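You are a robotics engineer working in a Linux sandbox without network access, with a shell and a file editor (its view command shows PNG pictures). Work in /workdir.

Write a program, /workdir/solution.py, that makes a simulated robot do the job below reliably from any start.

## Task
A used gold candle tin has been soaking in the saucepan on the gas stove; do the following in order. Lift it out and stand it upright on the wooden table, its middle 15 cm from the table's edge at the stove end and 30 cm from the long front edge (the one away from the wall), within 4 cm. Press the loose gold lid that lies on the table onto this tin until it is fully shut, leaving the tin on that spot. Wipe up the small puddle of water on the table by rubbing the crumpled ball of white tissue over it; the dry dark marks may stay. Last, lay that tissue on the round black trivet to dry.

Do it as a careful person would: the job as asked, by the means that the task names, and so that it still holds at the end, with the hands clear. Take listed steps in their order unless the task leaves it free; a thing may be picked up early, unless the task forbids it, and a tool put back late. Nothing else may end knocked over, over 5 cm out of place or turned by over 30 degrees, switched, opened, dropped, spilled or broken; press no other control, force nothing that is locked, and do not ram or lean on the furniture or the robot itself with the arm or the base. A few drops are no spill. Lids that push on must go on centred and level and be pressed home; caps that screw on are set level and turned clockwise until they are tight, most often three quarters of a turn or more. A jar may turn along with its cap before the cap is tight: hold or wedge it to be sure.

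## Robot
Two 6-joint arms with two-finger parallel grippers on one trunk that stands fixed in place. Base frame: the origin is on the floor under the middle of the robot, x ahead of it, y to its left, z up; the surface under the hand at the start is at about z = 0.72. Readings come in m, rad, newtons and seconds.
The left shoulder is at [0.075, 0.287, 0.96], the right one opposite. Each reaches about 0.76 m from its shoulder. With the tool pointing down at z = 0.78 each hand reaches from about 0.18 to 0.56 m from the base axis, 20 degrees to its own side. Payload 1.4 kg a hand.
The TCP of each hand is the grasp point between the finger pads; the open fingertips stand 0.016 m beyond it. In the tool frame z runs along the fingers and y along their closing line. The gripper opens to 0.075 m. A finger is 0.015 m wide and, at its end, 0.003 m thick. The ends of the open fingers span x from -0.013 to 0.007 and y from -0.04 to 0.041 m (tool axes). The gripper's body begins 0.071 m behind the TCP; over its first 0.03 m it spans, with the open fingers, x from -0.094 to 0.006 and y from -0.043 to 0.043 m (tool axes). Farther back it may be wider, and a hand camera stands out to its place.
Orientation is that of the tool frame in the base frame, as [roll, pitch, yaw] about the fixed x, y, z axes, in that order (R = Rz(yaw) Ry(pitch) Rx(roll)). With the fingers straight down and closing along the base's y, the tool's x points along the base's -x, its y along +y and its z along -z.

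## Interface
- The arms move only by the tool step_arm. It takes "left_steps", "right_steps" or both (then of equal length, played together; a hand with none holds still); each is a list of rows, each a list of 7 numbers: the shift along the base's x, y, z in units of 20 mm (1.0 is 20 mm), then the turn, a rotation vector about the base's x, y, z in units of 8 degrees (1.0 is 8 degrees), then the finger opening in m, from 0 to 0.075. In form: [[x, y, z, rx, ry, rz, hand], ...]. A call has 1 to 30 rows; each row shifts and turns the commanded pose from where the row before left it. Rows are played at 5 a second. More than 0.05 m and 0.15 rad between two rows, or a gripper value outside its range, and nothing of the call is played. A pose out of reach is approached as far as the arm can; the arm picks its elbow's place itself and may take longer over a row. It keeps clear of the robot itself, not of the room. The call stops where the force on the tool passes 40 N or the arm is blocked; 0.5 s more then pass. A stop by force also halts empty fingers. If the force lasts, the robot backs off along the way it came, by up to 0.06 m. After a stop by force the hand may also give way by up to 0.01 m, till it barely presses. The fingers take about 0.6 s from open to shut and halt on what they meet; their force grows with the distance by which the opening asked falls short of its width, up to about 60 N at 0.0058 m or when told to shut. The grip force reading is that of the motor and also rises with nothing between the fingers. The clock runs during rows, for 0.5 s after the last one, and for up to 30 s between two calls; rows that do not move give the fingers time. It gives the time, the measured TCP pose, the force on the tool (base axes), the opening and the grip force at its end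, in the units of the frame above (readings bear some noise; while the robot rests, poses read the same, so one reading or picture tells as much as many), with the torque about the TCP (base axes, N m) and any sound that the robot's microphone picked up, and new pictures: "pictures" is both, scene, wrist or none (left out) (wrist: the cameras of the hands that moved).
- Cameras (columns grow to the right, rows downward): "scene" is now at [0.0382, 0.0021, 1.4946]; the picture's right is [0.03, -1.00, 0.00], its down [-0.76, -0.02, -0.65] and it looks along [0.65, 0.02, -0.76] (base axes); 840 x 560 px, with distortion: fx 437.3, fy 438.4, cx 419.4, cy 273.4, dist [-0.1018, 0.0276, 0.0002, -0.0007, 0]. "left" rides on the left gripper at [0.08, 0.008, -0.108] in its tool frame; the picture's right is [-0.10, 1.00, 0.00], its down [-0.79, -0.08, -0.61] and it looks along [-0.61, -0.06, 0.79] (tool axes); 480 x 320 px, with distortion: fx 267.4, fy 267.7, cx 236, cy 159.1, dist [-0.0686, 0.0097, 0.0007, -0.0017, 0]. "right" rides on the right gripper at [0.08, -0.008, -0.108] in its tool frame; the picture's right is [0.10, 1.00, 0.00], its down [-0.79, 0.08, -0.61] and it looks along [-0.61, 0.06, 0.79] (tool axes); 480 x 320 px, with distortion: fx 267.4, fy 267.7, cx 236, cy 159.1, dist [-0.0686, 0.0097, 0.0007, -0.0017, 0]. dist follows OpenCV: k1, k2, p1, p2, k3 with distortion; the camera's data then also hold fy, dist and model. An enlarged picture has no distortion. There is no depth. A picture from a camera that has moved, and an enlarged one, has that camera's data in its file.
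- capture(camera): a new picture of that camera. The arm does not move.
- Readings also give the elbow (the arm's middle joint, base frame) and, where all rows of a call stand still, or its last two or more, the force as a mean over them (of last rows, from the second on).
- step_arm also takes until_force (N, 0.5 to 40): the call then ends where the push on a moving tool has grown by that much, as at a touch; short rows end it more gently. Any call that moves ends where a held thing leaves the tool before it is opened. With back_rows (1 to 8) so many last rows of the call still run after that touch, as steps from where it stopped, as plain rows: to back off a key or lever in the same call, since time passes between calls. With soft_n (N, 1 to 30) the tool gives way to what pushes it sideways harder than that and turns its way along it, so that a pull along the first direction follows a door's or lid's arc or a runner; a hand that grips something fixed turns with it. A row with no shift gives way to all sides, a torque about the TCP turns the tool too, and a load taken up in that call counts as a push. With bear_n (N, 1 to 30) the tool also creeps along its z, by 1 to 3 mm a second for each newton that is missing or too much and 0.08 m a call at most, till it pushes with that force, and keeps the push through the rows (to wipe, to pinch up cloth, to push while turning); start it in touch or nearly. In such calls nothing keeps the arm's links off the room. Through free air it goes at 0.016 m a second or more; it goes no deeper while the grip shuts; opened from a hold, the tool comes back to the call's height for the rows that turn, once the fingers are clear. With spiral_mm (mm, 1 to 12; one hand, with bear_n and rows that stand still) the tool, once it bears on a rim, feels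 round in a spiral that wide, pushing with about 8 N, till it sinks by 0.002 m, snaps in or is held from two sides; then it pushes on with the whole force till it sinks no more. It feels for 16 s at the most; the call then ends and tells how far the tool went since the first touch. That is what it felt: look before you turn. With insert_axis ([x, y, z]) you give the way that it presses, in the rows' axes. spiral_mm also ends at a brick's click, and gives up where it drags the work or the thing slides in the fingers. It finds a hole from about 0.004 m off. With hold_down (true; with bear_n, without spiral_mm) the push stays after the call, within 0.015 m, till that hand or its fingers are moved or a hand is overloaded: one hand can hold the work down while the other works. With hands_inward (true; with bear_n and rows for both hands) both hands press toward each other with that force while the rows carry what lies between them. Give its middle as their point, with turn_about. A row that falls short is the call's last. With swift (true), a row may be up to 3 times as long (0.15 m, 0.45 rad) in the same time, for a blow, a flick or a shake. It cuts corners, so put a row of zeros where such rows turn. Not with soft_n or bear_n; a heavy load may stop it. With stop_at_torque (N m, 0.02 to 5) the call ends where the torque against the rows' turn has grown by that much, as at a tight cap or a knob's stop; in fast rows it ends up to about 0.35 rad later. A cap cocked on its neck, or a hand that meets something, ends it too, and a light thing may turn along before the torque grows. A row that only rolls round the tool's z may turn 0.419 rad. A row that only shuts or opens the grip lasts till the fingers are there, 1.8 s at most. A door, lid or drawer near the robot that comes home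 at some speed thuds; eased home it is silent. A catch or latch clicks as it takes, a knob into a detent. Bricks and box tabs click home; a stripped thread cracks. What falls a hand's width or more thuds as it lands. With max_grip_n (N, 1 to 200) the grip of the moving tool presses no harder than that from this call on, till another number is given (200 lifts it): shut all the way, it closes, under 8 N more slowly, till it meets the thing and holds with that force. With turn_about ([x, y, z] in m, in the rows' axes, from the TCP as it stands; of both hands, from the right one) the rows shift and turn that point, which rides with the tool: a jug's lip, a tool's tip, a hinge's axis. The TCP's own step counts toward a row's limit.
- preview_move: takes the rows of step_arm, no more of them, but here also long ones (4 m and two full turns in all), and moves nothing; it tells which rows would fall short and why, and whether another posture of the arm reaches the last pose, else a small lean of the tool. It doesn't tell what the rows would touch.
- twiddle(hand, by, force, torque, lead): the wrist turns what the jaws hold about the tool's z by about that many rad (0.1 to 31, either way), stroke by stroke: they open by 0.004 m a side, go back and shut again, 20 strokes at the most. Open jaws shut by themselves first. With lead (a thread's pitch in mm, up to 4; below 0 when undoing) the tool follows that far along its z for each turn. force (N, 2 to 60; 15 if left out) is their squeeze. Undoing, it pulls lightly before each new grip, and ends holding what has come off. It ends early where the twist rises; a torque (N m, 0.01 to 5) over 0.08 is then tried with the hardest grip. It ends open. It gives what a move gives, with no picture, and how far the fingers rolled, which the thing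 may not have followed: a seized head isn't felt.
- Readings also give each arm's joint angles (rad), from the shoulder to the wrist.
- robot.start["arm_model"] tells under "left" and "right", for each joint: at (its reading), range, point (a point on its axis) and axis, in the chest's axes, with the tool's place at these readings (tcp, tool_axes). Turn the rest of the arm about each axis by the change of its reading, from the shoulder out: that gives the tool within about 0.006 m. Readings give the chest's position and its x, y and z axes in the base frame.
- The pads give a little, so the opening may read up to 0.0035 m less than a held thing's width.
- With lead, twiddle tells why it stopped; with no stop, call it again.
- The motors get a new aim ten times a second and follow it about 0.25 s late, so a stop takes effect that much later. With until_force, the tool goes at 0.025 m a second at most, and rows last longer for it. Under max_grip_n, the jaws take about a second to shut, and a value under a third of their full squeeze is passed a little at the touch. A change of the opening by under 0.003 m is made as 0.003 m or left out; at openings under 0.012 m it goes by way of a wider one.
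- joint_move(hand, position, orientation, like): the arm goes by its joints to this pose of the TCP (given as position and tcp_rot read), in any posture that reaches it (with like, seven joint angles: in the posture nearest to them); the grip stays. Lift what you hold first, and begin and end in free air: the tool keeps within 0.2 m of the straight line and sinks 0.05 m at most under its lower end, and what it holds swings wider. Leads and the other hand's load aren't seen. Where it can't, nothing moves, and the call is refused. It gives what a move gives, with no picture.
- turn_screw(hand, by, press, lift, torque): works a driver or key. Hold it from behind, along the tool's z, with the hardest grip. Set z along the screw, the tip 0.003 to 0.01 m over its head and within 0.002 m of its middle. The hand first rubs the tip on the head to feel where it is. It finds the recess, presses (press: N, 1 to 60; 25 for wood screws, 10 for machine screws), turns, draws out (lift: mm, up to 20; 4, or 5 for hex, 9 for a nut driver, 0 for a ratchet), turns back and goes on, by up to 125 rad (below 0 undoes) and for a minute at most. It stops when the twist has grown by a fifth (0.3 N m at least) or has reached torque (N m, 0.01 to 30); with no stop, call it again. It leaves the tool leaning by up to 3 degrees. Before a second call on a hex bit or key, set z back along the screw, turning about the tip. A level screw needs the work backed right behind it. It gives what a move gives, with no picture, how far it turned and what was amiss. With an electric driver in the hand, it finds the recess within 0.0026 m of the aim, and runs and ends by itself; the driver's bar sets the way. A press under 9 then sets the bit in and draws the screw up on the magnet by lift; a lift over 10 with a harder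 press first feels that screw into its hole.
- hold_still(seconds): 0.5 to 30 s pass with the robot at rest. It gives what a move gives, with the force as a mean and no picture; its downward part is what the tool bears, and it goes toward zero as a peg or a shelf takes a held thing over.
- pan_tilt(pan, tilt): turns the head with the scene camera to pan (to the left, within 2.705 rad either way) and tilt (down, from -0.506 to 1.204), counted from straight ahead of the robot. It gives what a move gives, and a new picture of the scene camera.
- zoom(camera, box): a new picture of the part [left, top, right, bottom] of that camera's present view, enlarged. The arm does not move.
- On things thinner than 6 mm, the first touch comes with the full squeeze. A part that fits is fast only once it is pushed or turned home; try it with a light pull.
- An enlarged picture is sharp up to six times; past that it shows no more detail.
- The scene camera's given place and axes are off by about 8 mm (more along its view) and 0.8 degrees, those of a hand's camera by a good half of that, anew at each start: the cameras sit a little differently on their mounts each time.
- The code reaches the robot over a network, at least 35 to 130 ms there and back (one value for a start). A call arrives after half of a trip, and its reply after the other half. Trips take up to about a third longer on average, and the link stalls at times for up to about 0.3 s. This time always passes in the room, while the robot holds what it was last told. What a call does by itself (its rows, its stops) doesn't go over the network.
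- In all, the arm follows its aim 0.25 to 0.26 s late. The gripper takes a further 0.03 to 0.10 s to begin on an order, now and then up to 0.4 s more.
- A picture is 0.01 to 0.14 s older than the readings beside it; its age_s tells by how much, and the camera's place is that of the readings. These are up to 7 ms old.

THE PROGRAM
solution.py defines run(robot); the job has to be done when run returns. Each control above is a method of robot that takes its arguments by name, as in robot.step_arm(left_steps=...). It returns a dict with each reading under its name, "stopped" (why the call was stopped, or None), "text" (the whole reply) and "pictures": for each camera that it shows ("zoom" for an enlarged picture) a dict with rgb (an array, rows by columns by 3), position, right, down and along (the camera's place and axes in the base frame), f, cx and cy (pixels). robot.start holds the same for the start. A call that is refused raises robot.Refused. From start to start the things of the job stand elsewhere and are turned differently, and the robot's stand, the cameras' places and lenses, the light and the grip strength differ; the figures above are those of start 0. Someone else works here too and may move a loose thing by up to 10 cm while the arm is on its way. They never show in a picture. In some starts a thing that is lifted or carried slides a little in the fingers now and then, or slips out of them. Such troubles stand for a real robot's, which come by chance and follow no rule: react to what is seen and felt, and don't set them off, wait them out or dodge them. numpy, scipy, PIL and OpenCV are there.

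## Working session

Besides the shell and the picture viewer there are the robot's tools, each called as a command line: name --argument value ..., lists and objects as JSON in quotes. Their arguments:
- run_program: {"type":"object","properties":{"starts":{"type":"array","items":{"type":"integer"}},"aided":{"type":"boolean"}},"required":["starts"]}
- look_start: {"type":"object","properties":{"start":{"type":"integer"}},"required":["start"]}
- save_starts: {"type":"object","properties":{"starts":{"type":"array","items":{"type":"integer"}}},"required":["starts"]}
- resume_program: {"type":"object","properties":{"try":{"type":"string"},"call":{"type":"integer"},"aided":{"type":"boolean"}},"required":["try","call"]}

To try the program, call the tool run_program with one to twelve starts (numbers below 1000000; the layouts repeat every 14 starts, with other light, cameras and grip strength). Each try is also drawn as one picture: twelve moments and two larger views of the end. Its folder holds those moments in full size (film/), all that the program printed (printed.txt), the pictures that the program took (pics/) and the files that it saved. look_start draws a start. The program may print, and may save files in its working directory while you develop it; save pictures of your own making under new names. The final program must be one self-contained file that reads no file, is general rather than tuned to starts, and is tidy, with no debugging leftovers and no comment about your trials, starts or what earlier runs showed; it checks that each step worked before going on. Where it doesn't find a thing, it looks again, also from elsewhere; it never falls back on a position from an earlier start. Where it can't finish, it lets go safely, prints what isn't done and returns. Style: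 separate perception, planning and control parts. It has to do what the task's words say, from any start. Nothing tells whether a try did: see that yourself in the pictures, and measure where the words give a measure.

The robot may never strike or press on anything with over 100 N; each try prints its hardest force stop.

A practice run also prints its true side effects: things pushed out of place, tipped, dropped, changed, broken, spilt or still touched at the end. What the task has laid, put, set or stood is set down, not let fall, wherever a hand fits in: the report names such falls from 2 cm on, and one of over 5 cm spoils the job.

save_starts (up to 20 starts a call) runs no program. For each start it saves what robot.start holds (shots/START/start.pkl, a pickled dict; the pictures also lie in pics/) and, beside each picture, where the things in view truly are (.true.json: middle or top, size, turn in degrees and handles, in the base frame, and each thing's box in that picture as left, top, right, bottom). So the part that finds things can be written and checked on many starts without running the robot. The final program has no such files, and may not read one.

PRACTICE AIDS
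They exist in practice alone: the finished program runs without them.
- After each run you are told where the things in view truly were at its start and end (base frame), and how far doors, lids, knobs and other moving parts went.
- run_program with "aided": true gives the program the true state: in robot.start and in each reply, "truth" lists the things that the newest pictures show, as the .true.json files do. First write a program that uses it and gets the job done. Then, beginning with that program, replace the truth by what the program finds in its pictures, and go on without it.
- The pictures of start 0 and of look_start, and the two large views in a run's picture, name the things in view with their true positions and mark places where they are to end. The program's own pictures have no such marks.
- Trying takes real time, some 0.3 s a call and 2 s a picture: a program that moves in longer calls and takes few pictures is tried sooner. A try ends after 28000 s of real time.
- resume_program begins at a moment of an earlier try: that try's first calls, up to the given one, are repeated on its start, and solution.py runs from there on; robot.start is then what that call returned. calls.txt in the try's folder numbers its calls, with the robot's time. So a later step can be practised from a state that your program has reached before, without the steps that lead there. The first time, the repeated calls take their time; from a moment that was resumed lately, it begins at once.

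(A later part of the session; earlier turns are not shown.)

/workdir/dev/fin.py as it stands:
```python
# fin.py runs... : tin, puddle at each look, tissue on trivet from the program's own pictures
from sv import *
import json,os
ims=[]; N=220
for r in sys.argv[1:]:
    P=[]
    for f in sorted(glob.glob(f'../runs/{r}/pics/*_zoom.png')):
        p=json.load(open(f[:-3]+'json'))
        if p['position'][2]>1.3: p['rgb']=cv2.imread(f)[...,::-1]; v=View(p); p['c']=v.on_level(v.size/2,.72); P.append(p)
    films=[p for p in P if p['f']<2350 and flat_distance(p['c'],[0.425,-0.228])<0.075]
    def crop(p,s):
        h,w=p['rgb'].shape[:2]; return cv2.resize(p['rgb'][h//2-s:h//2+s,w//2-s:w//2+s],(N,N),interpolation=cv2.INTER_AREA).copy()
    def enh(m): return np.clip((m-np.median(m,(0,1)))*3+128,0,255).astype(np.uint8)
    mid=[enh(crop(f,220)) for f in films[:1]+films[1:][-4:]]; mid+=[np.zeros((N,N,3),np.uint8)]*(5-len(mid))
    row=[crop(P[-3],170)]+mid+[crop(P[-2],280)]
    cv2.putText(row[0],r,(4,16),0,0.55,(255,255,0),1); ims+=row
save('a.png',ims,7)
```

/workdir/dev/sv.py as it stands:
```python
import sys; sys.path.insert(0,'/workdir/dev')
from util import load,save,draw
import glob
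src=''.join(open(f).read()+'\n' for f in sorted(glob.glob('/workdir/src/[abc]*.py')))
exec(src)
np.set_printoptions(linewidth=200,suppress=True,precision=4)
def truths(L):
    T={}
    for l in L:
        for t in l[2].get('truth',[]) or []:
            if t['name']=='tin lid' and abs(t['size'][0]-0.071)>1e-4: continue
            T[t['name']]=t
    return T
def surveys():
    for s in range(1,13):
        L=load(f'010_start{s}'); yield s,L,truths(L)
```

View /workdir/runs/065_start111/film.png

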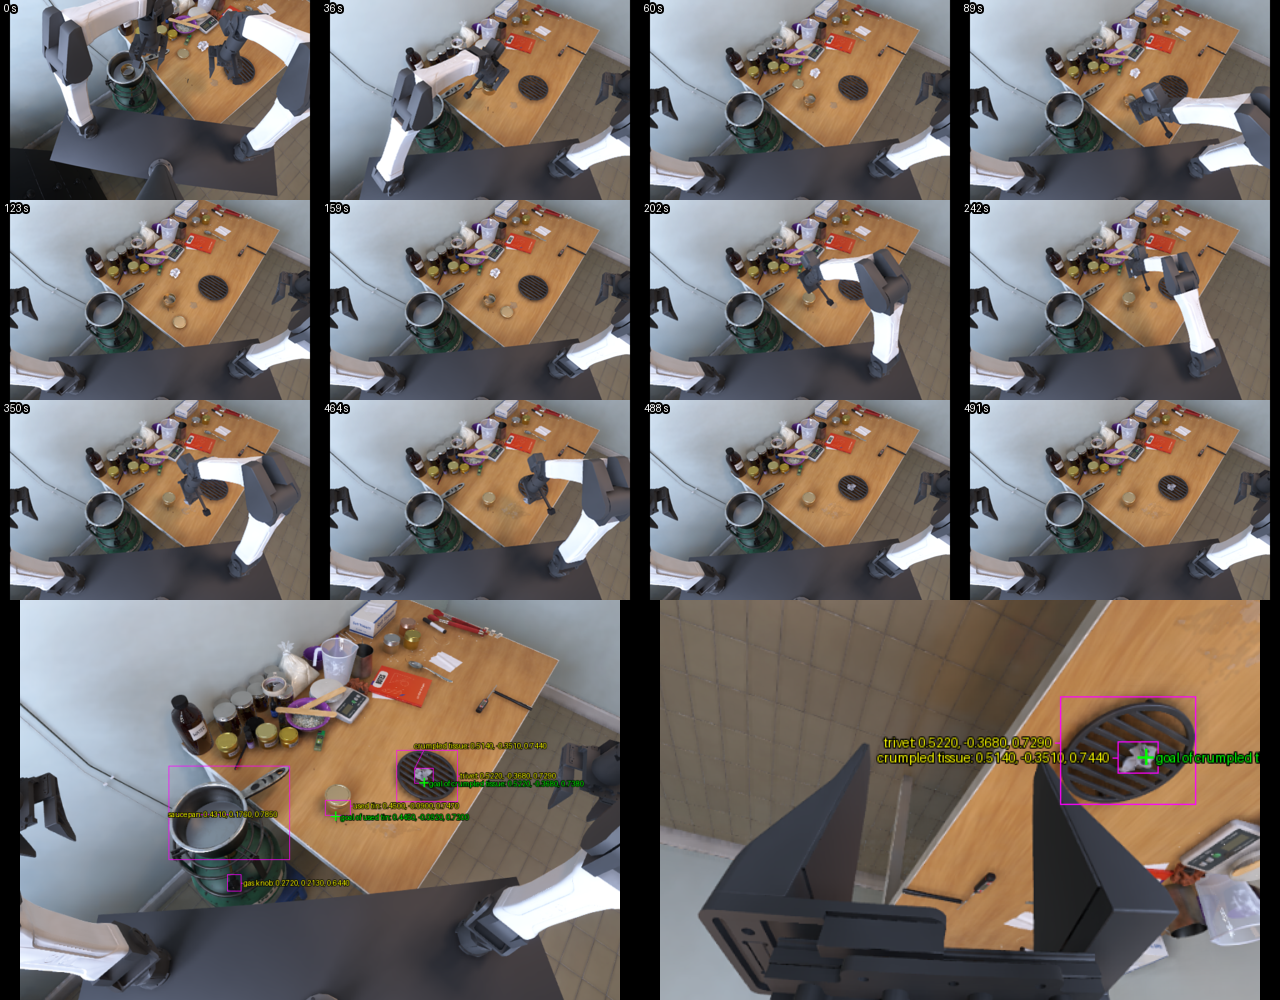

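```bash
cd /workdir/runs/065_start111; ls; sed -n 40,150p calls.txt | cut -c1-230; ls pics | head -150
```

```text
calls.txt
film
film.png
pics
printed.txt
solution.py
40 63.5 s zoom
41 69.8 s step_arm
42 70.8 s step_arm
43 70.8 s zoom
44 72.0 s step_arm
45 75.0 s step_arm
46 76.1 s step_arm
47 76.1 s zoom
48 78.2 s step_arm
49 78.3 s zoom
50 79.5 s step_arm
51 79.5 s zoom
52 81.5 s step_arm
53 83.3 s step_arm
54 85.7 s step_arm
55 89.0 s step_arm
56 90.8 s step_arm
57 91.9 s step_arm
58 92.9 s step_arm
59 93.8 s step_arm
60 95.0 s step_arm
61 95.9 s step_arm
62 97.1 s step_arm
63 98.7 s step_arm
64 99.6 s step_arm
65 101.2 s step_arm
66 103.1 s step_arm
67 104.5 s step_arm
68 104.5 s zoom
69 106.2 s step_arm
70 106.2 s zoom
71 107.8 s step_arm
72 107.9 s zoom
73 109.9 s step_arm
74 112.1 s step_arm
75 113.8 s step_arm
76 115.8 s step_arm
77 117.9 s step_arm
78 122.1 s step_arm
79 123.1 s pan_tilt
80 123.5 s zoom
81 125.0 s pan_tilt
82 125.3 s zoom
83 129.2 s step_arm
84 130.7 s step_arm
85 130.8 s zoom
86 132.9 s step_arm
87 132.9 s zoom
88 134.5 s step_arm
89 134.6 s zoom
90 135.6 s step_arm
91 135.6 s zoom
92 136.7 s step_arm
93 136.8 s zoom
94 137.8 s step_arm
95 137.8 s zoom
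96 139.8 s step_arm
97 141.6 s step_arm
98 143.3 s step_arm
99 143.4 s zoom
100 145.9 s step_arm
101 147.3 s step_arm
102 148.6 s step_arm
103 150.0 s step_arm
104 151.9 s step_arm
105 156.1 s step_arm
106 157.1 s pan_tilt
107 157.4 s zoom
108 158.9 s pan_tilt
109 159.5 s zoom
110 163.4 s step_arm
111 164.5 s step_arm
112 164.6 s zoom
113 166.5 s step_arm
114 166.5 s zoom
115 167.9 s step_arm
116 167.9 s zoom
117 169.9 s step_arm
118 171.5 s step_arm
119 173.3 s step_arm
120 173.3 s zoom
121 175.7 s step_arm
122 177.6 s step_arm
123 178.6 s step_arm
124 179.5 s step_arm
125 179.6 s zoom
126 181.3 s step_arm
127 181.4 s zoom
128 183.7 s step_arm
129 184.8 s step_arm
130 185.8 s step_arm
131 186.8 s step_arm
132 188.9 s step_arm
133 191.7 s step_arm
134 191.7 s zoom
135 192.5 s step_arm
136 193.9 s step_arm
137 195.9 s step_arm
138 195.9 s zoom
139 201.7 s step_arm
140 203.7 s step_arm
141 204.8 s step_arm
142 206.0 s step_arm
143 206.9 s step_arm
144 208.1 s step_arm
145 209.3 s step_arm
146 210.8 s step_arm
147 211.6 s step_arm
148 212.7 s step_arm
149 213.9 s step_arm
150 214.8 s step_arm
000_left.json
000_left.png
000_right.json
000_right.png
000_scene.json
000_scene.png
004_scene.json
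004_scene.png
005_zoom.json
005_zoom.png
009_zoom.json
009_zoom.png
014_zoom.json
014_zoom.png
016_zoom.json
016_zoom.png
018_zoom.json
018_zoom.png
023_zoom.json
023_zoom.png
028_zoom.json
028_zoom.png
046_scene.json
046_scene.png
047_zoom.json
047_zoom.png
048_scene.json
048_scene.png
049_zoom.json
049_zoom.png
053_zoom.json
053_zoom.png
058_zoom.json
058_zoom.png
060_zoom.json
060_zoom.png
062_zoom.json
062_zoom.png
083_zoom.json
083_zoom.png
085_zoom.json
085_zoom.png
088_zoom.json
088_zoom.png
097_scene.json
097_scene.png
098_zoom.json
098_zoom.png
099_scene.json
099_scene.png
100_zoom.json
100_zoom.png
103_zoom.json
103_zoom.png
106_zoom.json
106_zoom.png
108_zoom.json
108_zoom.png
110_zoom.json
110_zoom.png
112_zoom.json
112_zoom.png
114_zoom.json
114_zoom.png
119_zoom.json
119_zoom.png
127_scene.json
127_scene.png
128_zoom.json
128_zoom.png
129_scene.json
129_scene.png
130_zoom.json
130_zoom.png
133_zoom.json
133_zoom.png
135_zoom.json
135_zoom.png
138_zoom.json
138_zoom.png
142_zoom.json
142_zoom.png
148_zoom.json
148_zoom.png
150_zoom.json
150_zoom.png
158_zoom.json
158_zoom.png
162_zoom.json
162_zoom.png
180_scene.json
180_scene.png
181_zoom.json
181_zoom.png
182_scene.json
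182_scene.png
183_zoom.json
183_zoom.png
184_scene.json
184_scene.png
185_zoom.json
185_zoom.png
186_scene.json
186_scene.png
189_right.json
189_right.png
191_right.json
191_right.png
205_zoom.json
205_zoom.png
214_right.json
214_right.png
236_zoom.json
236_zoom.png
240_right.json
240_right.png
250_zoom.json
250_zoom.png
254_right.json
254_right.png
263_zoom.json
263_zoom.png
267_right.json
267_right.png
277_zoom.json
277_zoom.png
279_scene.json
279_scene.png
280_zoom.json
280_zoom.png
291_scene.json
291_scene.png
292_zoom.json
292_zoom.png
293_scene.json
293_scene.png
294_zoom.json
294_zoom.png
295_scene.json
295_scene.png
296_zoom.json
296_zoom.png
```

```bash
cd /workdir/dev; python3 fin.py 065_start111 065_start112 065_start114 065_start115; ls -la a.png; grep -n "^def \|^class \|^    def " ../solution.py
```

```text
-rw-r--r-- 1 agent agent 1944556 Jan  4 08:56 a.png
40:class Setback(Exception):
48:def unit(v):
52:def turn(rotvec):
56:def rotvec(matrix):
60:def angle_between(a, b):
64:def align(a, b):
71:def at_height(point, z):
75:def flat_distance(a, b):
79:def heading(yaw):
83:def tool_axes(yaw, tilt):
89:class Ring:
96:    def spokes(self, count):
100:    def points(self, count):
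103:    def in_tool(self, place, axes):
106:    def in_base(self, place, axes):
114:class View:
117:    def __init__(self, picture, position=None, axes=None):
128:    def project(self, points):
139:    def rays(self, pixels):
145:    def on_level(self, pixels, z):
149:    def inside(self, pixels, margin=0):
152:    def pixel_size(self, point):
155:    def box_around(self, points, margin=0.0):
165:def blur(image, sigma):
169:def sample(image, pixels):
173:def derivative(image, du, dv):
177:class StepEdges:
180:    def __init__(self, image, contrast, sigma=1.2):
185:    def weights(normals):
189:class LineEdges:
192:    def __init__(self, image, contrast, sigma):
198:    def weights(normals):
203:def outline(view, ring, count):
211:def leaned(normal, a, b):
215:def ring_candidates(view, edges, guess, across, along, lean, keep=6):
227:    def span(limit, pitch):
248:def refine_ring(view, edges, ring, guess, along, lean, window):
253:    def shifted(x):
256:    def residuals(trial):
281:def fit_ring(view, edges, guess, across, along, lean):
289:def tints(rgb):
297:def lid_edges(view, _place):
302:def rim_edges(view, place):
309:class Kind:
328:def camera_from_fingertips(view, gap):
359:class TopView:
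362:    def __init__(self, view, middle, half_size, pitch):
373:    def like(self, colour):
378:    def ring_mean(self, image, inner, outer):
385:    def best(self, score):
389:    def patches(self, mask, least_area, greatest_area):
403:class Patch:
410:    def centre(self):
413:    def width(self, direction):
416:    def share_of(self, other):
420:    def away_from(self, places, distance):
427:class Table:
434:    def spot(self):
437:    def holds(self, points, margin=0.0):
442:class Pan:
446:    def handle_near(self, place):
452:def whole_top(view, z):
456:def find_pan(view):
475:def find_table(top, pan):
484:    def edge(angle):
506:def find_gold_disc(view, table):
515:def looks_hollow(view, ring):
523:def find_trivet(view, table):
533:def across_bars(view, trivet):
540:def papery(tint):
545:def paper_patches(top, greatest_area):
549:def find_tissue(top, table, trivet, near):
551:    def cost(patch):
561:def tissue_ahead(view, expected):
571:def tissue_aside(view, fingertips, yaw):
579:def find_water(top, table, least_area):
585:def find_film(view, scene, middle, radius, tin):
598:def find_clutter(top, table):
605:class Scene:
614:class Lookout:
619:    def __init__(self, link):
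623:    def survey(self, pan, tilt):
632:    def find(self, what, finder):
639:    def enlarge(self, centre, radius):
643:    def first_ring(self, guesses):
654:    def search_round(self, places, kinds):
660:    def tin(self, last_known, may_be_lidded):
668:    def lid(self, last_known):
674:    def tissue(self, near):
688:    def puddle(self):
692:    def trivet(self):
697:    def film(self, middle, tin):
709:class Kinematics:
714:    def __init__(self, model, chest):
724:    def forward(self, joints):
735:    def inverse(self, place, axes, seed, margin=-0.03):
748:    def bearing(self, place):
752:    def solve(self, place, axes, margin=0.05):
757:    def within_reach(self, place, axes):
767:def hand_outline():
779:class Obstacles:
784:    def __init__(self, tops):
787:    def clearance(self, place, axes):
796:def disc(centre, radius):
801:def pan_tops(pan):
808:def obstacles_in(scene, others, without=None):
817:def best_yaw(kinematics, obstacles, place, top, tilt):
838:def plan_postures(kinematics, obstacles, places, top, least_tilt=np.radians(20)):
851:def grip_pose(kind, ring, yaw, tilt):
857:def carrying_pose(held, centre, normal, yaw):
864:def free_places(kinematics, scene, obstacles, farthest):
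878:def spiral(middle, inner, outer, turns):
885:def stroke(start, yaw, rubbed, table, rings, length=0.075):
887:    def merit(way):
897:def wettest(film):
904:def past_handle(start, end, pan):
910:def keep_off(points, rings, margin):
922:class Link:
925:    def __init__(self, robot):
930:    def call(self, control, **arguments):
941:class Arm:
949:    def __init__(self, link, side):
962:    def read(self, name):
965:    def pose(self):
968:    def gap(self):
971:    def joints(self):
976:    def play(self, aims, **options):
992:    def move(self, place, axes, speed=0.12, straight=True, free=True):
1013:    def trace(self, corners, axes, speed):
1029:    def follow(self, path, free):
1039:    def learn_friction(self, aim, start, ways, pace):
1048:    def go(self, place, axes, speed=0.12, straight=True, within=None):
1057:    def lift(self, height, speed=0.05):
1065:    def touch_down(self, depth):
1081:    def bearing_aim(self, joints, force):
1087:    def relax(self):
1091:    def fingers(self, opening, **options):
1096:    def settled_gap(self):
1103:    def mounted(self, picture):
1107:    def look(self, points=None, margin=0.3):
1114:    def calibrate_camera(self):
1128:class Hand(Arm):
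1133:    def __init__(self, link, side, rest, safe_z):
1140:    def rise(self):
1145:    def cross_over(self, place, axes, speed=0.2):
1151:    def travel(self, place, axes, speed=0.2):
1156:    def park(self):
1160:    def check_camera(self, scene, obstacles):
1171:    def sight(self, kind, ring, doubt, lean, least, view=None):
1179:    def sight_held(self, kind, held, doubt=0.006, view=None):
1192:    def feel(self, kind):
1196:    def feel_tissue(self):
1200:    def approach(self, kind, seen, yaw, tilt, lean=0.08):
1208:    def grip(self, kind, ring, yaw, tilt):
1226:    def draw_out(self, ring, pan):
1235:    def set_down(self, place, axes):
1244:    def release(self, opening=OPEN):
1249:    def clear(self):
1260:    def give_up(self):
1271:def known(*places):
1275:class Job:
1287:    def __init__(self, robot):
1297:    def next_step(self):
1316:    def goal_for(self, kind):
1322:    def stand_tin(self, kind, seen):
1345:    def shut_tin(self, kind, tin):
1365:    def regrip_lid(self, held, normal, scene, obstacles):
1376:    def seat_lid(self, held, rim, yaw):
1409:    def press_lid(self, lid):
1426:    def pinch_tissue(self, tin, tissue):
1463:    def wipe(self, tin, tissue):
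1493:    def drape(self, water, yaw, tin):
1520:    def move_tissue(self, tin, tissue):
1524:    def lay_tissue(self):
1545:    def undone(self):
1551:    def run(self):
1571:def run(robot):
```

View /workdir/dev/a.png

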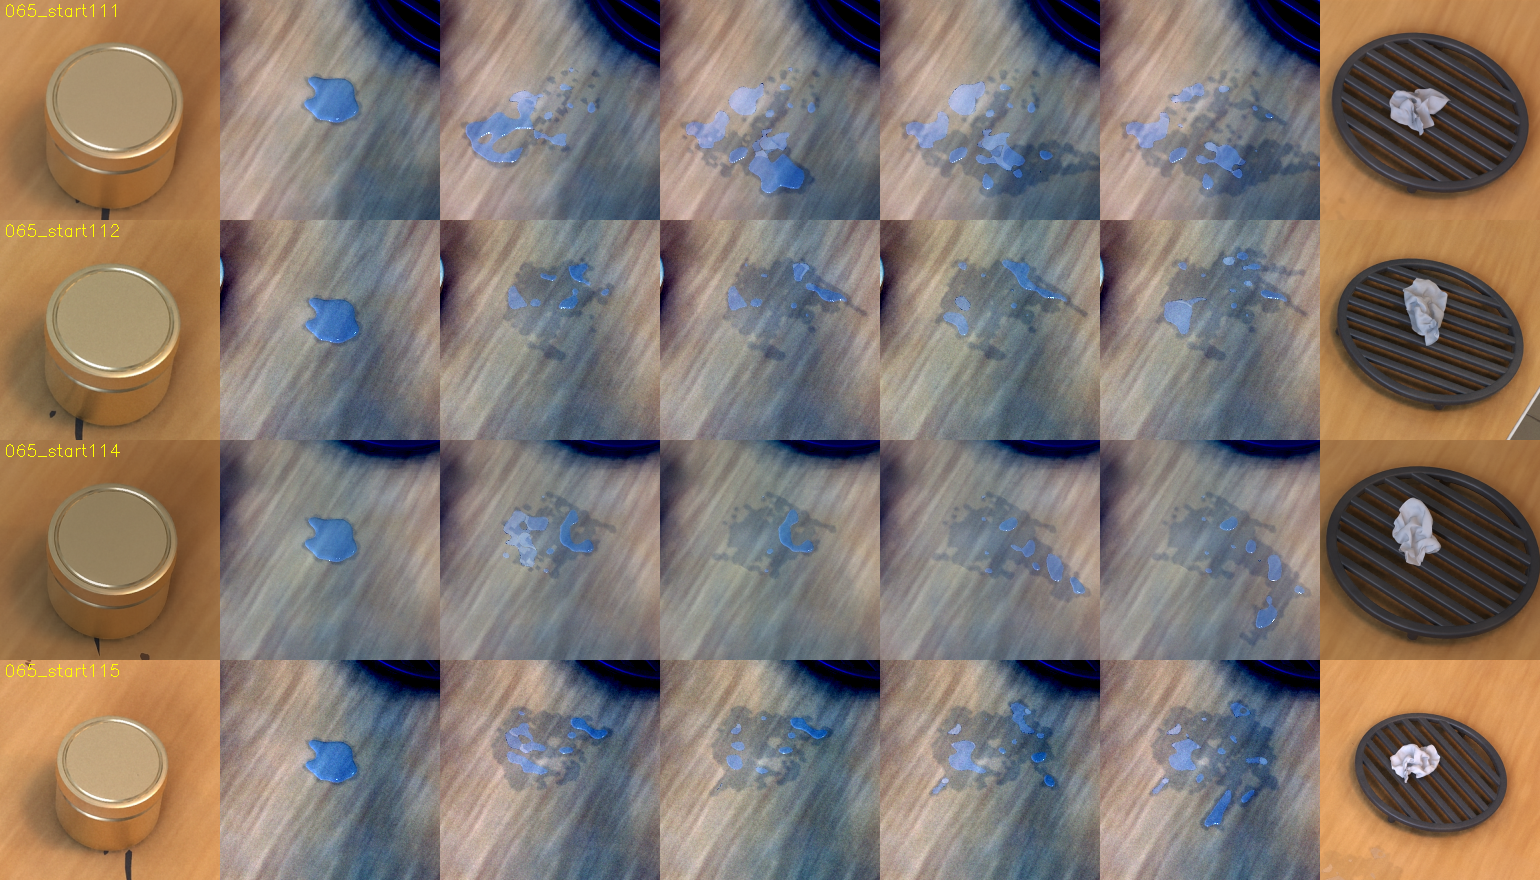

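```bash
cd /workdir; sed -n 1125,1572p solution.py
```

```text
class Hand(Arm):
    """An arm's skills. Its offset leads from the scene camera's places to the arm's own readings."""

    LANDING_CREEP = 0.005  # how far the soft arm stretches out as its load comes to rest

    def __init__(self, link, side, rest, safe_z):
        super().__init__(link, side)
        self.rest, self.safe_z = rest, safe_z
        self.offset = np.zeros(3)
        self.origin = None  # the pose at which the load would be put back
        self.lost_at = None  # where the hand was when a carry was last broken off

    def rise(self):
        height = self.safe_z - self.pose()[0][2]
        if height > 0.01:
            self.lift(height, 0.1)

    def cross_over(self, place, axes, speed=0.2):
        """Up to the safe height, and across to above the place."""
        self.rise()
        above = self.kinematics.within_reach(at_height(place, max(place[2], self.safe_z)), axes)
        self.go(above, axes, speed, straight=False)

    def travel(self, place, axes, speed=0.2):
        self.cross_over(place, axes, speed)
        if place[2] < self.safe_z:
            self.go(place, axes)

    def park(self):
        if np.linalg.norm(self.pose()[0] - self.rest[0]) > 0.03:
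            self.travel(*self.rest)

    def check_camera(self, scene, obstacles):
        """Shows the open fingertips to the hand camera in front of bare wood."""
        for background in [] if self.calibrated else free_places(self.kinematics, scene, obstacles, 0.58)[:3]:
            yaw = self.kinematics.bearing(background)
            place, axes = background - 0.1 * heading(yaw) + 0.1 * UP, tool_axes(yaw, np.radians(20))
            if self.kinematics.solve(at_height(place, self.safe_z), axes) is not None \
                    and obstacles.clearance(place, axes) > 0.025:
                self.travel(place, axes)
                if self.calibrate_camera():
                    return

    def sight(self, kind, ring, doubt, lean, least, view=None):
        """The ring as the hand camera sees it near the expected one."""
        view = view or self.look(Ring(ring.centre, ring.normal, ring.radius + doubt).points(12), 0.12)
        found = fit_ring(view, kind.edges(view, ring.centre), ring, doubt, doubt, lean)
        if found.support < least:
            raise Setback(f"the {kind.name} is not where the {self.side} hand expects it")
        return found

    def sight_held(self, kind, held, doubt=0.006, view=None):
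        """The held thing's ring in the tool frame, after whatever it has slid."""
        self.feel(kind)
        pose = self.pose()
        try:
            held = self.sight(kind, held.in_base(*pose), doubt, 0.08, 0.3, view).in_tool(*pose)
        except Setback:
            if kind is LID:
                raise
        if self.calibrated and kind is LID:
            held.centre[1] = 0.0  # the fingers centre a lid more exactly than its outline shows
        return held

    def feel(self, kind):
        if abs(self.gap() - kind.width + 0.0015) > 0.004:
            raise Setback(f"the {kind.name} is not between the fingers")

    def feel_tissue(self):
        if not 0.0003 < self.gap() < 0.006:
            raise Setback("the tissue is not between the fingers")

    def approach(self, kind, seen, yaw, tilt, lean=0.08):
        """Goes to look at a thing that the scene camera saw, and gives its ring."""
        axes = tool_axes(yaw, tilt)
        self.travel(seen.centre - STANDOFF * axes[:, 2], axes)
        ring = self.sight(kind, seen, 0.035, lean, 0.45)
        self.offset = ring.centre - seen.centre
        return ring

    def grip(self, kind, ring, yaw, tilt):
        """Looks and moves in turn until the fingers are round the thing, grips it and gives its ring as it stood."""
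        for height in (0.04, 0.025, 0.025, 0.025, 0.025):
            place, axes = grip_pose(kind, ring, yaw, tilt)
            self.go(place + ring.normal * (height - (place - ring.centre) @ ring.normal), axes, 0.06)
            ring = self.sight(kind, ring, 0.008, 0.03, 0.45)
            sideways = (ring.centre - self.pose()[0]) @ axes[:, 1]
            if height < 0.03 and abs(sideways) < 0.3 * (OPEN - kind.width):
                break
        place, axes = grip_pose(kind, ring, yaw, tilt)
        self.go(place, axes, 0.02, within=0.004)
        if np.linalg.norm(self.pose()[0] - place) > 0.006:
            raise Setback(f"the fingers do not get round the {kind.name}")
        self.fingers(0.0, max_grip_n=25)
        self.feel(kind)
        self.origin = self.pose()
        return ring

    def draw_out(self, ring, pan):
        """Takes the gripped ring out from under the pan's handle, if that overhangs it."""
        centre = ring.centre - self.offset
        shift = keep_off(centre[None], [pan.handle_near(centre)], ring.radius + 0.015)[0] - centre
        if shift.any():
            self.lift(0.015)
            place, axes = self.pose()
            self.go(place + shift, axes, 0.04)

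    def set_down(self, place, axes):
        """Lowers the load until it stands, which is due with the tool at this pose, and lets go."""
        if flat_distance(self.pose()[0], place) > 0.02:
            self.travel(place + UP * 0.022, axes, 0.12)
        else:
            self.go(place + UP * min(0.022, self.pose()[0][2] - place[2]), axes, 0.08)
        self.touch_down(0.045)
        self.release()

    def release(self, opening=OPEN):
        self.fingers(opening)
        self.origin = None
        self.lift(0.045)

    def clear(self):
        """Puts what the hand still holds back where it was taken, and parks the hand."""
        if self.origin is not None:
            origin, self.origin = self.origin, None
            self.lost_at = self.pose()[0]
            if self.settled_gap() > 0.0003:
                self.set_down(*origin)
        if self.opening < OPEN:
            self.fingers(OPEN)
        self.park()

    def give_up(self):
        """Leaves the hand empty and out of the way, as far as that can be done."""
        for _ in range(2):
            with suppress(Setback):
                return self.clear()


# ----------------------------------------------------------------------------------------------
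# The job
# ----------------------------------------------------------------------------------------------

def known(*places):
    return [place for place in places if place is not None]


class Job:
    """Looks at the work place, does the first step that is not done yet, and looks again."""

    TRIES = 5
    SEATING_TILT, PINCHING_TILT, RUBBING_TILT = np.radians([28, 34, 12])
    SOAKING_CIRCLES = (0.004, 0.008, 0.006), (0.008, 0.018, 0.008)  # first radius, last radius and speed
    MOST_STROKES = 3
    STROKE_SPEED = 0.004  # water follows the tissue only when it is drawn this slowly
    FEW_DROPS = 0.00008  # so small an area of water may stay
    HOOKING_TIP = np.radians(12)
    SEATING_PUSH = 0.007  # how far the lid pushes the tin along as it goes on

    def __init__(self, robot):
        self.link = Link(robot)
        self.lookout = Lookout(self.link)
        self.left = Hand(self.link, "left", (np.array([0.26, 0.48, 0.99]), tool_axes(0.35, 0.17)), PAN_RIM_Z + 0.08)
        self.right = Hand(self.link, "right", (np.array([0.24, -0.52, 0.99]), tool_axes(-0.52, 0.17)), TABLE_Z + 0.125)
        self.tin_place = self.lid_place = self.tissue_place = self.trivet = self.puddle = None
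        self.stood = self.lid_taken = self.shut = self.wiped = self.laid = False
        self.missed_pinches = 0
        self.rubbed, self.stroked = [], []

    def next_step(self):
        kind, tin = self.lookout.tin(known(self.tin_place, self.left.lost_at), self.lid_taken)
        self.tin_place = tin.centre
        self.shut &= kind is LIDDED_TIN
        spot = self.lookout.scene.table.spot
        self.stood = flat_distance(tin.centre, self.goal_for(kind)) < (0.027 if self.lid_taken else 0.02)
        if not self.stood and (self.shut or kind is OPEN_TIN):
            return self.stand_tin, (kind, tin)
        if not self.shut:
            return self.shut_tin, (kind, tin)
        self.trivet, _ = self.lookout.trivet()
        tissue = self.lookout.tissue(known(self.tissue_place, spot)[0])
        self.tissue_place = tissue.centre
        if not self.wiped:
            return self.wipe, (tin, tissue)
        from_middle = np.linalg.norm((tissue.points - self.trivet.centre)[:, :2], axis=1)
        self.laid = np.percentile(from_middle, 90) < TRIVET_RADIUS - 0.01
        return (None, ()) if self.laid else (self.move_tissue, (tin, tissue))

    def goal_for(self, kind):
        """Where the tin's top is to be; the open tin stands short by what the lid will push it on."""
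        goal = at_height(self.lookout.scene.table.spot, TABLE_Z + kind.height)
        push = self.SEATING_PUSH if kind is OPEN_TIN else 0.0
        return goal - push * heading(self.right.kinematics.bearing(goal))

    def stand_tin(self, kind, seen):
        """Takes the tin from wherever it stands to its spot."""
        hand, scene, goal = self.left, self.lookout.scene, self.goal_for(kind)
        obstacles = obstacles_in(scene, [], seen.centre)
        tilt, (yaw, goal_yaw) = plan_postures(hand.kinematics, obstacles,
                                              [place - 0.01 * UP for place in (seen.centre, goal)], hand.safe_z)
        hand.check_camera(scene, obstacles_in(scene, [seen]))
        ring = hand.grip(kind, hand.approach(kind, seen, yaw, tilt), yaw, tilt)
        held = ring.in_tool(*hand.pose())
        hand.draw_out(ring, scene.pan)
        hand.rise()
        held = hand.sight_held(kind, held)
        self.tin_place = goal
        goal = goal + hand.offset - hand.LANDING_CREEP * heading(goal_yaw)
        upright = turn(UP * (goal_yaw - yaw)) @ ring.normal
        place, axes = carrying_pose(held, goal, upright, goal_yaw)
        if flat_distance(hand.pose()[0], place) > 0.2:
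            above = hand.kinematics.within_reach(at_height(place, hand.safe_z), axes)
            hand.trace(past_handle(hand.pose()[0], above, scene.pan), axes, 0.12)
        hand.travel(place + UP * 0.035, axes, 0.12)
        hand.origin = place, axes
        hand.set_down(*carrying_pose(hand.sight_held(kind, held), goal, upright, goal_yaw))

    def shut_tin(self, kind, tin):
        hand = self.right
        seen = self.lookout.lid(known(self.lid_place, hand.lost_at, tin.centre)) if kind is OPEN_TIN else tin
        scene, self.lid_place = self.lookout.scene, seen.centre
        obstacles = obstacles_in(scene, [tin] if kind is OPEN_TIN else [], seen.centre)
        tilt, (yaw,) = plan_postures(hand.kinematics, obstacles, [seen.centre], hand.safe_z, self.SEATING_TILT)
        hand.check_camera(scene, obstacles_in(scene, [tin, seen]))
        lid = hand.approach(LID, seen, yaw, tilt, 0.08 if kind is OPEN_TIN else 0.3)
        if kind is OPEN_TIN or angle_between(lid.normal, UP) > np.radians(7):
            lid = hand.grip(LID, lid, yaw, tilt)
            held = lid.in_tool(*hand.pose())
            self.lid_taken = True
            hand.draw_out(lid, scene.pan)
            if tilt > self.SEATING_TILT + np.radians(3):
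                held = self.regrip_lid(held, lid.normal, scene, obstacles).in_tool(*hand.pose())
            hand.lift(0.03)
            rim = Ring(at_height(tin.centre, TABLE_Z + TIN_HEIGHT) + hand.offset, UP, RIM_RADIUS)
            lid = self.seat_lid(hand.sight_held(LID, held), rim, hand.kinematics.bearing(rim.centre))
        self.press_lid(lid)

    def regrip_lid(self, held, normal, scene, obstacles):
        """A lid gripped far out is held edge-on to the camera: it is set down nearer and gripped more steeply."""
        hand = self.right
        place = free_places(hand.kinematics, scene, obstacles, 0.44)[0] + LID_HEIGHT * UP
        tilt, (yaw,) = plan_postures(hand.kinematics, obstacles, [place], hand.safe_z, self.SEATING_TILT)
        lid, self.lid_place = Ring(place + hand.offset, normal, LID_RADIUS), place
        hand.set_down(*carrying_pose(held, lid.centre, lid.normal, yaw))
        axes = tool_axes(yaw, tilt)
        hand.go(lid.centre - 0.8 * STANDOFF * axes[:, 2], axes)
        return hand.grip(LID, hand.sight(LID, lid, 0.025, 0.08, 0.5), yaw, tilt)

    def seat_lid(self, held, rim, yaw):
        """Hooks the tipped lid's near edge over the rim, pushes on so that the tin centres itself, and levels it."""
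        hand = self.right

        def pose_over(height, ahead=0.0, tip=0.0):
            frame = align(UP, rim.normal) @ turn(UP * yaw)
            normal = frame @ [-np.sin(tip), 0.0, np.cos(tip)]
            return carrying_pose(held, rim.centre + frame @ [ahead, 0.0, height] + LID_HEIGHT * normal, normal, yaw)

        hand.travel(*pose_over(0.05), 0.12)
        for _ in range(3):
            for height, doubt, lean, least in ((0.042, 0.025, 0.05, 0.4), (0.022, 0.003, 0.003, 0.25)):
                hand.go(*pose_over(height), 0.05)
                around = Ring(rim.centre, UP, RIM_RADIUS + doubt / 2)
                view = hand.look(np.r_[around.points(12), held.in_base(*hand.pose()).points(12)], 0.12)
                held = hand.sight_held(LID, held, 0.004, view)
                rim = hand.sight(OPEN_TIN, rim, doubt, lean, least, view)
            hand.go(*pose_over(0.012, -0.008, self.HOOKING_TIP), 0.04)
            hand.go(*pose_over(0.0025, -0.008, self.HOOKING_TIP), 0.02, within=0.0015)
            hand.go(*pose_over(0.002, self.SEATING_PUSH - 0.002, self.HOOKING_TIP), 0.012)
            stopped = hand.move(*pose_over(-0.008, self.SEATING_PUSH), 0.025, free=False)
            lid = hand.sight_held(LID, held).in_base(*hand.pose())
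            if not stopped and (lid.centre - rim.centre) @ rim.normal < LID_HEIGHT - 0.0045:
                hand.offset = rim.centre - at_height(self.tin_place, TABLE_Z + TIN_HEIGHT)
                hand.relax()
                hand.release()
                lid = hand.sight(LID, lid, 0.01, 0.15, 0.45)
                if angle_between(lid.normal, rim.normal) > np.radians(6):
                    raise Setback("the lid sits askew")
                return lid
            hand.lift(0.015, 0.03)
        raise Setback("the lid does not go over the rim")

    def press_lid(self, lid):
        """Presses the middle of the lid with the shut fingers, harder and harder until it snaps home."""
        hand = self.right
        hand.fingers(0.0, max_grip_n=20)
        axes = tool_axes(hand.kinematics.bearing(lid.centre), np.radians(12))
        hand.go(lid.centre + 0.016 * UP - TIP[2] * axes[:, 2], axes, 0.06, within=0.003)
        hand.touch_down(0.03)
        joints = hand.joints()
        for force in (8, 14, 20, 26, 32):
            if "snap" in self.link.sounds or hand.play([hand.bearing_aim(joints, -force * UP)] * 3):
                break
        hand.relax()
        hand.lift(0.04)
        if "snap" not in self.link.sounds:
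            raise Setback("the lid does not snap home")
        self.shut = True

    def pinch_tissue(self, tin, tissue):
        """Pinches the tissue by its near edge, deeper after each miss, so that most of it stays free to soak.

        On the trivet it is taken near its middle, with the fingertips kept above the bars.
        """
        hand, scene = self.right, self.lookout.scene
        on_bars = flat_distance(tissue.centre, self.trivet.centre) < TRIVET_RADIUS
        share = 0.2 if on_bars else max(0.85 - 0.3 * self.missed_pinches, 0.0)

        def edge(yaw):
            return share * np.percentile((tissue.points - tissue.centre) @ heading(yaw), 3) * heading(yaw)

        aim = tissue.centre + edge(hand.kinematics.bearing(tissue.centre)) + 0.007 * UP
        tilt, (yaw,) = plan_postures(hand.kinematics, obstacles_in(scene, [tin], tissue.centre), [aim],
                                     hand.safe_z, self.PINCHING_TILT)
        axes, ahead, aside = tool_axes(yaw, tilt), heading(yaw), heading(yaw + np.pi / 2)
        middle = tissue.centre + hand.offset
        for move, back, up in ((hand.travel, 0.06, 0.075), (hand.go, 0.035, 0.04)):
            move(middle - back * ahead + up * UP, axes)
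            seen = tissue_ahead(hand.look(), middle)
            if seen is None or abs((seen - middle) @ aside) > 0.022 or abs((seen - middle) @ ahead) > 0.035:
                raise Setback("the tissue is not where the hand expects it")
            middle = middle + ((seen - middle) @ aside) * aside
        place = middle + edge(yaw) - axes @ TIP
        hand.go(place + 0.008 * UP, axes, 0.05, within=0.004)
        if on_bars:
            hand.go(place - (0.005 + 0.002 * self.missed_pinches) * UP, axes, 0.03, within=0.002)
        else:
            hand.touch_down(0.035)
        hand.fingers(0.0, max_grip_n=15)
        self.missed_pinches += 1
        hand.feel_tissue()
        hand.origin = hand.pose()
        hand.lift(0.04)
        hand.feel_tissue()
        self.missed_pinches = 0

    def wipe(self, tin, tissue):
        """Soaks the puddle up in slow circles, then strokes over the drops that are still to be seen."""
        hand, table = self.right, self.lookout.scene.table
        self.puddle = self.puddle or self.lookout.puddle()
        self.pinch_tissue(tin, tissue)
        middle = self.tissue_place = self.puddle.centre
        yaw = hand.kinematics.bearing(middle)
        for _ in range(self.MOST_STROKES + 3):
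            hand.cross_over(middle + 0.2 * heading(yaw - 1.1), tool_axes(yaw, self.RUBBING_TILT))
            hand.feel_tissue()
            film = self.lookout.film(middle, tin)
            drops = film.away_from(self.stroked, 0.02)
            if not self.rubbed or film.share_of(self.puddle) > 0.6:
                rub = self.drape(middle, yaw, tin)
                for inner, outer, speed in self.SOAKING_CIRCLES:
                    rub(spiral(middle, inner, outer, 3), speed)
                start = self.rubbed[-1][-1]
            elif drops.area > self.FEW_DROPS and len(self.stroked) < self.MOST_STROKES:
                start = wettest(drops)
                rub = self.drape(start, yaw, tin)
                self.link.call("hold_still", seconds=3)
                self.stroked.append(start)
            else:
                if film.area > self.FEW_DROPS:
                    print(f"The soaked tissue leaves drops and a thin film on {film.area * 1e4:.0f} square cm")
                self.wiped = True
                return self.lay_tissue()
            rub(stroke(start, yaw, self.rubbed, table, [tin, self.trivet]), self.STROKE_SPEED)
        raise Setback("the puddle is still there")

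    def drape(self, water, yaw, tin):
        """Lays the held tissue on the place; gives a function that rubs it along a way at a speed."""
        hand = self.right
        axes, ahead = tool_axes(yaw, self.RUBBING_TILT), heading(yaw)
        lead = TISSUE_LEAD * ahead

        def tool_places(way):
            fingertips = keep_off(keep_off(np.atleast_2d(way) - lead, [self.trivet], 0.02), [tin], 0.05)
            return fingertips + hand.offset - axes @ TIP

        def rub(way, speed):
            hand.trace(tool_places(way) + 0.001 * UP, axes, speed)
            hand.origin = hand.pose()
            hand.feel_tissue()
            self.rubbed.append(way)

        start = tool_places(water)[0]
        hand.travel(hand.kinematics.within_reach(start + 0.06 * UP + 0.035 * ahead, axes), axes)
        hand.feel_tissue()
        hand.go(start + (0.003 if self.rubbed else 0.008) * UP, axes, 0.04)
        if not self.rubbed:
            hand.touch_down(0.03)
            hand.offset[2] += hand.pose()[0][2] - start[2]
        fingertips = at_height(start + axes @ TIP, TISSUE_Z + hand.offset[2])
        lead = lead + tissue_aside(hand.look(), fingertips, yaw) * heading(yaw + np.pi / 2)
        return rub

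    def move_tissue(self, tin, tissue):
        self.pinch_tissue(tin, tissue)
        self.lay_tissue()

    def lay_tissue(self):
        """Lowers the hanging tissue while drawing it across the trivet's bars, and lets go."""
        hand = self.right
        trivet = self.trivet
        for _ in range(3):
            middle = trivet.centre + hand.offset
            yaw = hand.kinematics.bearing(middle)
            tilt, _ = plan_postures(hand.kinematics, Obstacles([]), [middle + 0.02 * UP], hand.safe_z)
            axes = tool_axes(yaw, tilt)
            hand.cross_over(middle + 0.02 * heading(yaw), axes, 0.15)
            expected, (trivet, across) = trivet, self.lookout.trivet()
            if flat_distance(expected.centre, trivet.centre) < 0.012:
                break
        hand.feel_tissue()
        across = across * np.sign(across @ heading(yaw))
        fingertips = middle - 0.008 * heading(yaw) - axes @ TIP
        hand.go(hand.kinematics.within_reach(fingertips + 0.015 * across + 0.06 * UP, axes), axes, 0.06)
        hand.go(fingertips - 0.025 * across + 0.006 * UP, axes, 0.04, within=0.004)
        self.tissue_place = trivet.centre
        hand.release(0.03)

    def undone(self):
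        """The steps that are not known to be done."""
        steps = (("the tin stands on its spot", self.stood), ("the lid is shut", self.shut),
                 ("the puddle is wiped up", self.wiped), ("the tissue lies on the trivet", self.laid))
        return [name for name, done in steps if not done]

    def run(self):
        tries = Counter()
        while max(tries.values(), default=0) <= self.TRIES:
            step = self.next_step
            try:
                self.left.clear()
                self.right.clear()
                step, arguments = self.next_step()
                if step is None or tries[step] == self.TRIES:
                    break
                step(*arguments)
            except Setback as setback:
                print(f"Setback: {setback}")
            tries[step] += 1
        for hand in (self.left, self.right):
            hand.give_up()
        for name in self.undone():
            print(f"Not done: {name}")


def run(robot):
    Job(robot).run()
```

```bash
cd /workdir/runs/065_start111/pics; python3 - <<'E'
import cv2,numpy as np
names=['047','049','053','058','060','062','083','085','088','098','100','103','106','108','110','112','114','119','128','130','133','135','138','142','148','150','158','162']
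ims=[]
for n in names:
    im=cv2.imread(f'{n}_zoom.png'); h,w=im.shape[:2]; s=min(260/w,220/h); im=cv2.resize(im,(int(w*s),int(h*s)),interpolation=cv2.INTER_AREA)
    c=np.zeros((220,260,3),np.uint8); c[:im.shape[0],:im.shape[1]]=im; cv2.putText(c,n,(4,16),0,0.6,(0,255,255),2); ims.append(c)
while len(ims)%6: ims.append(np.zeros_like(ims[0]))
cv2.imwrite('/workdir/dev/b.png',np.vstack([np.hstack(ims[i:i+6]) for i in range(0,len(ims),6)]))
E
```

```text
(no output)
```

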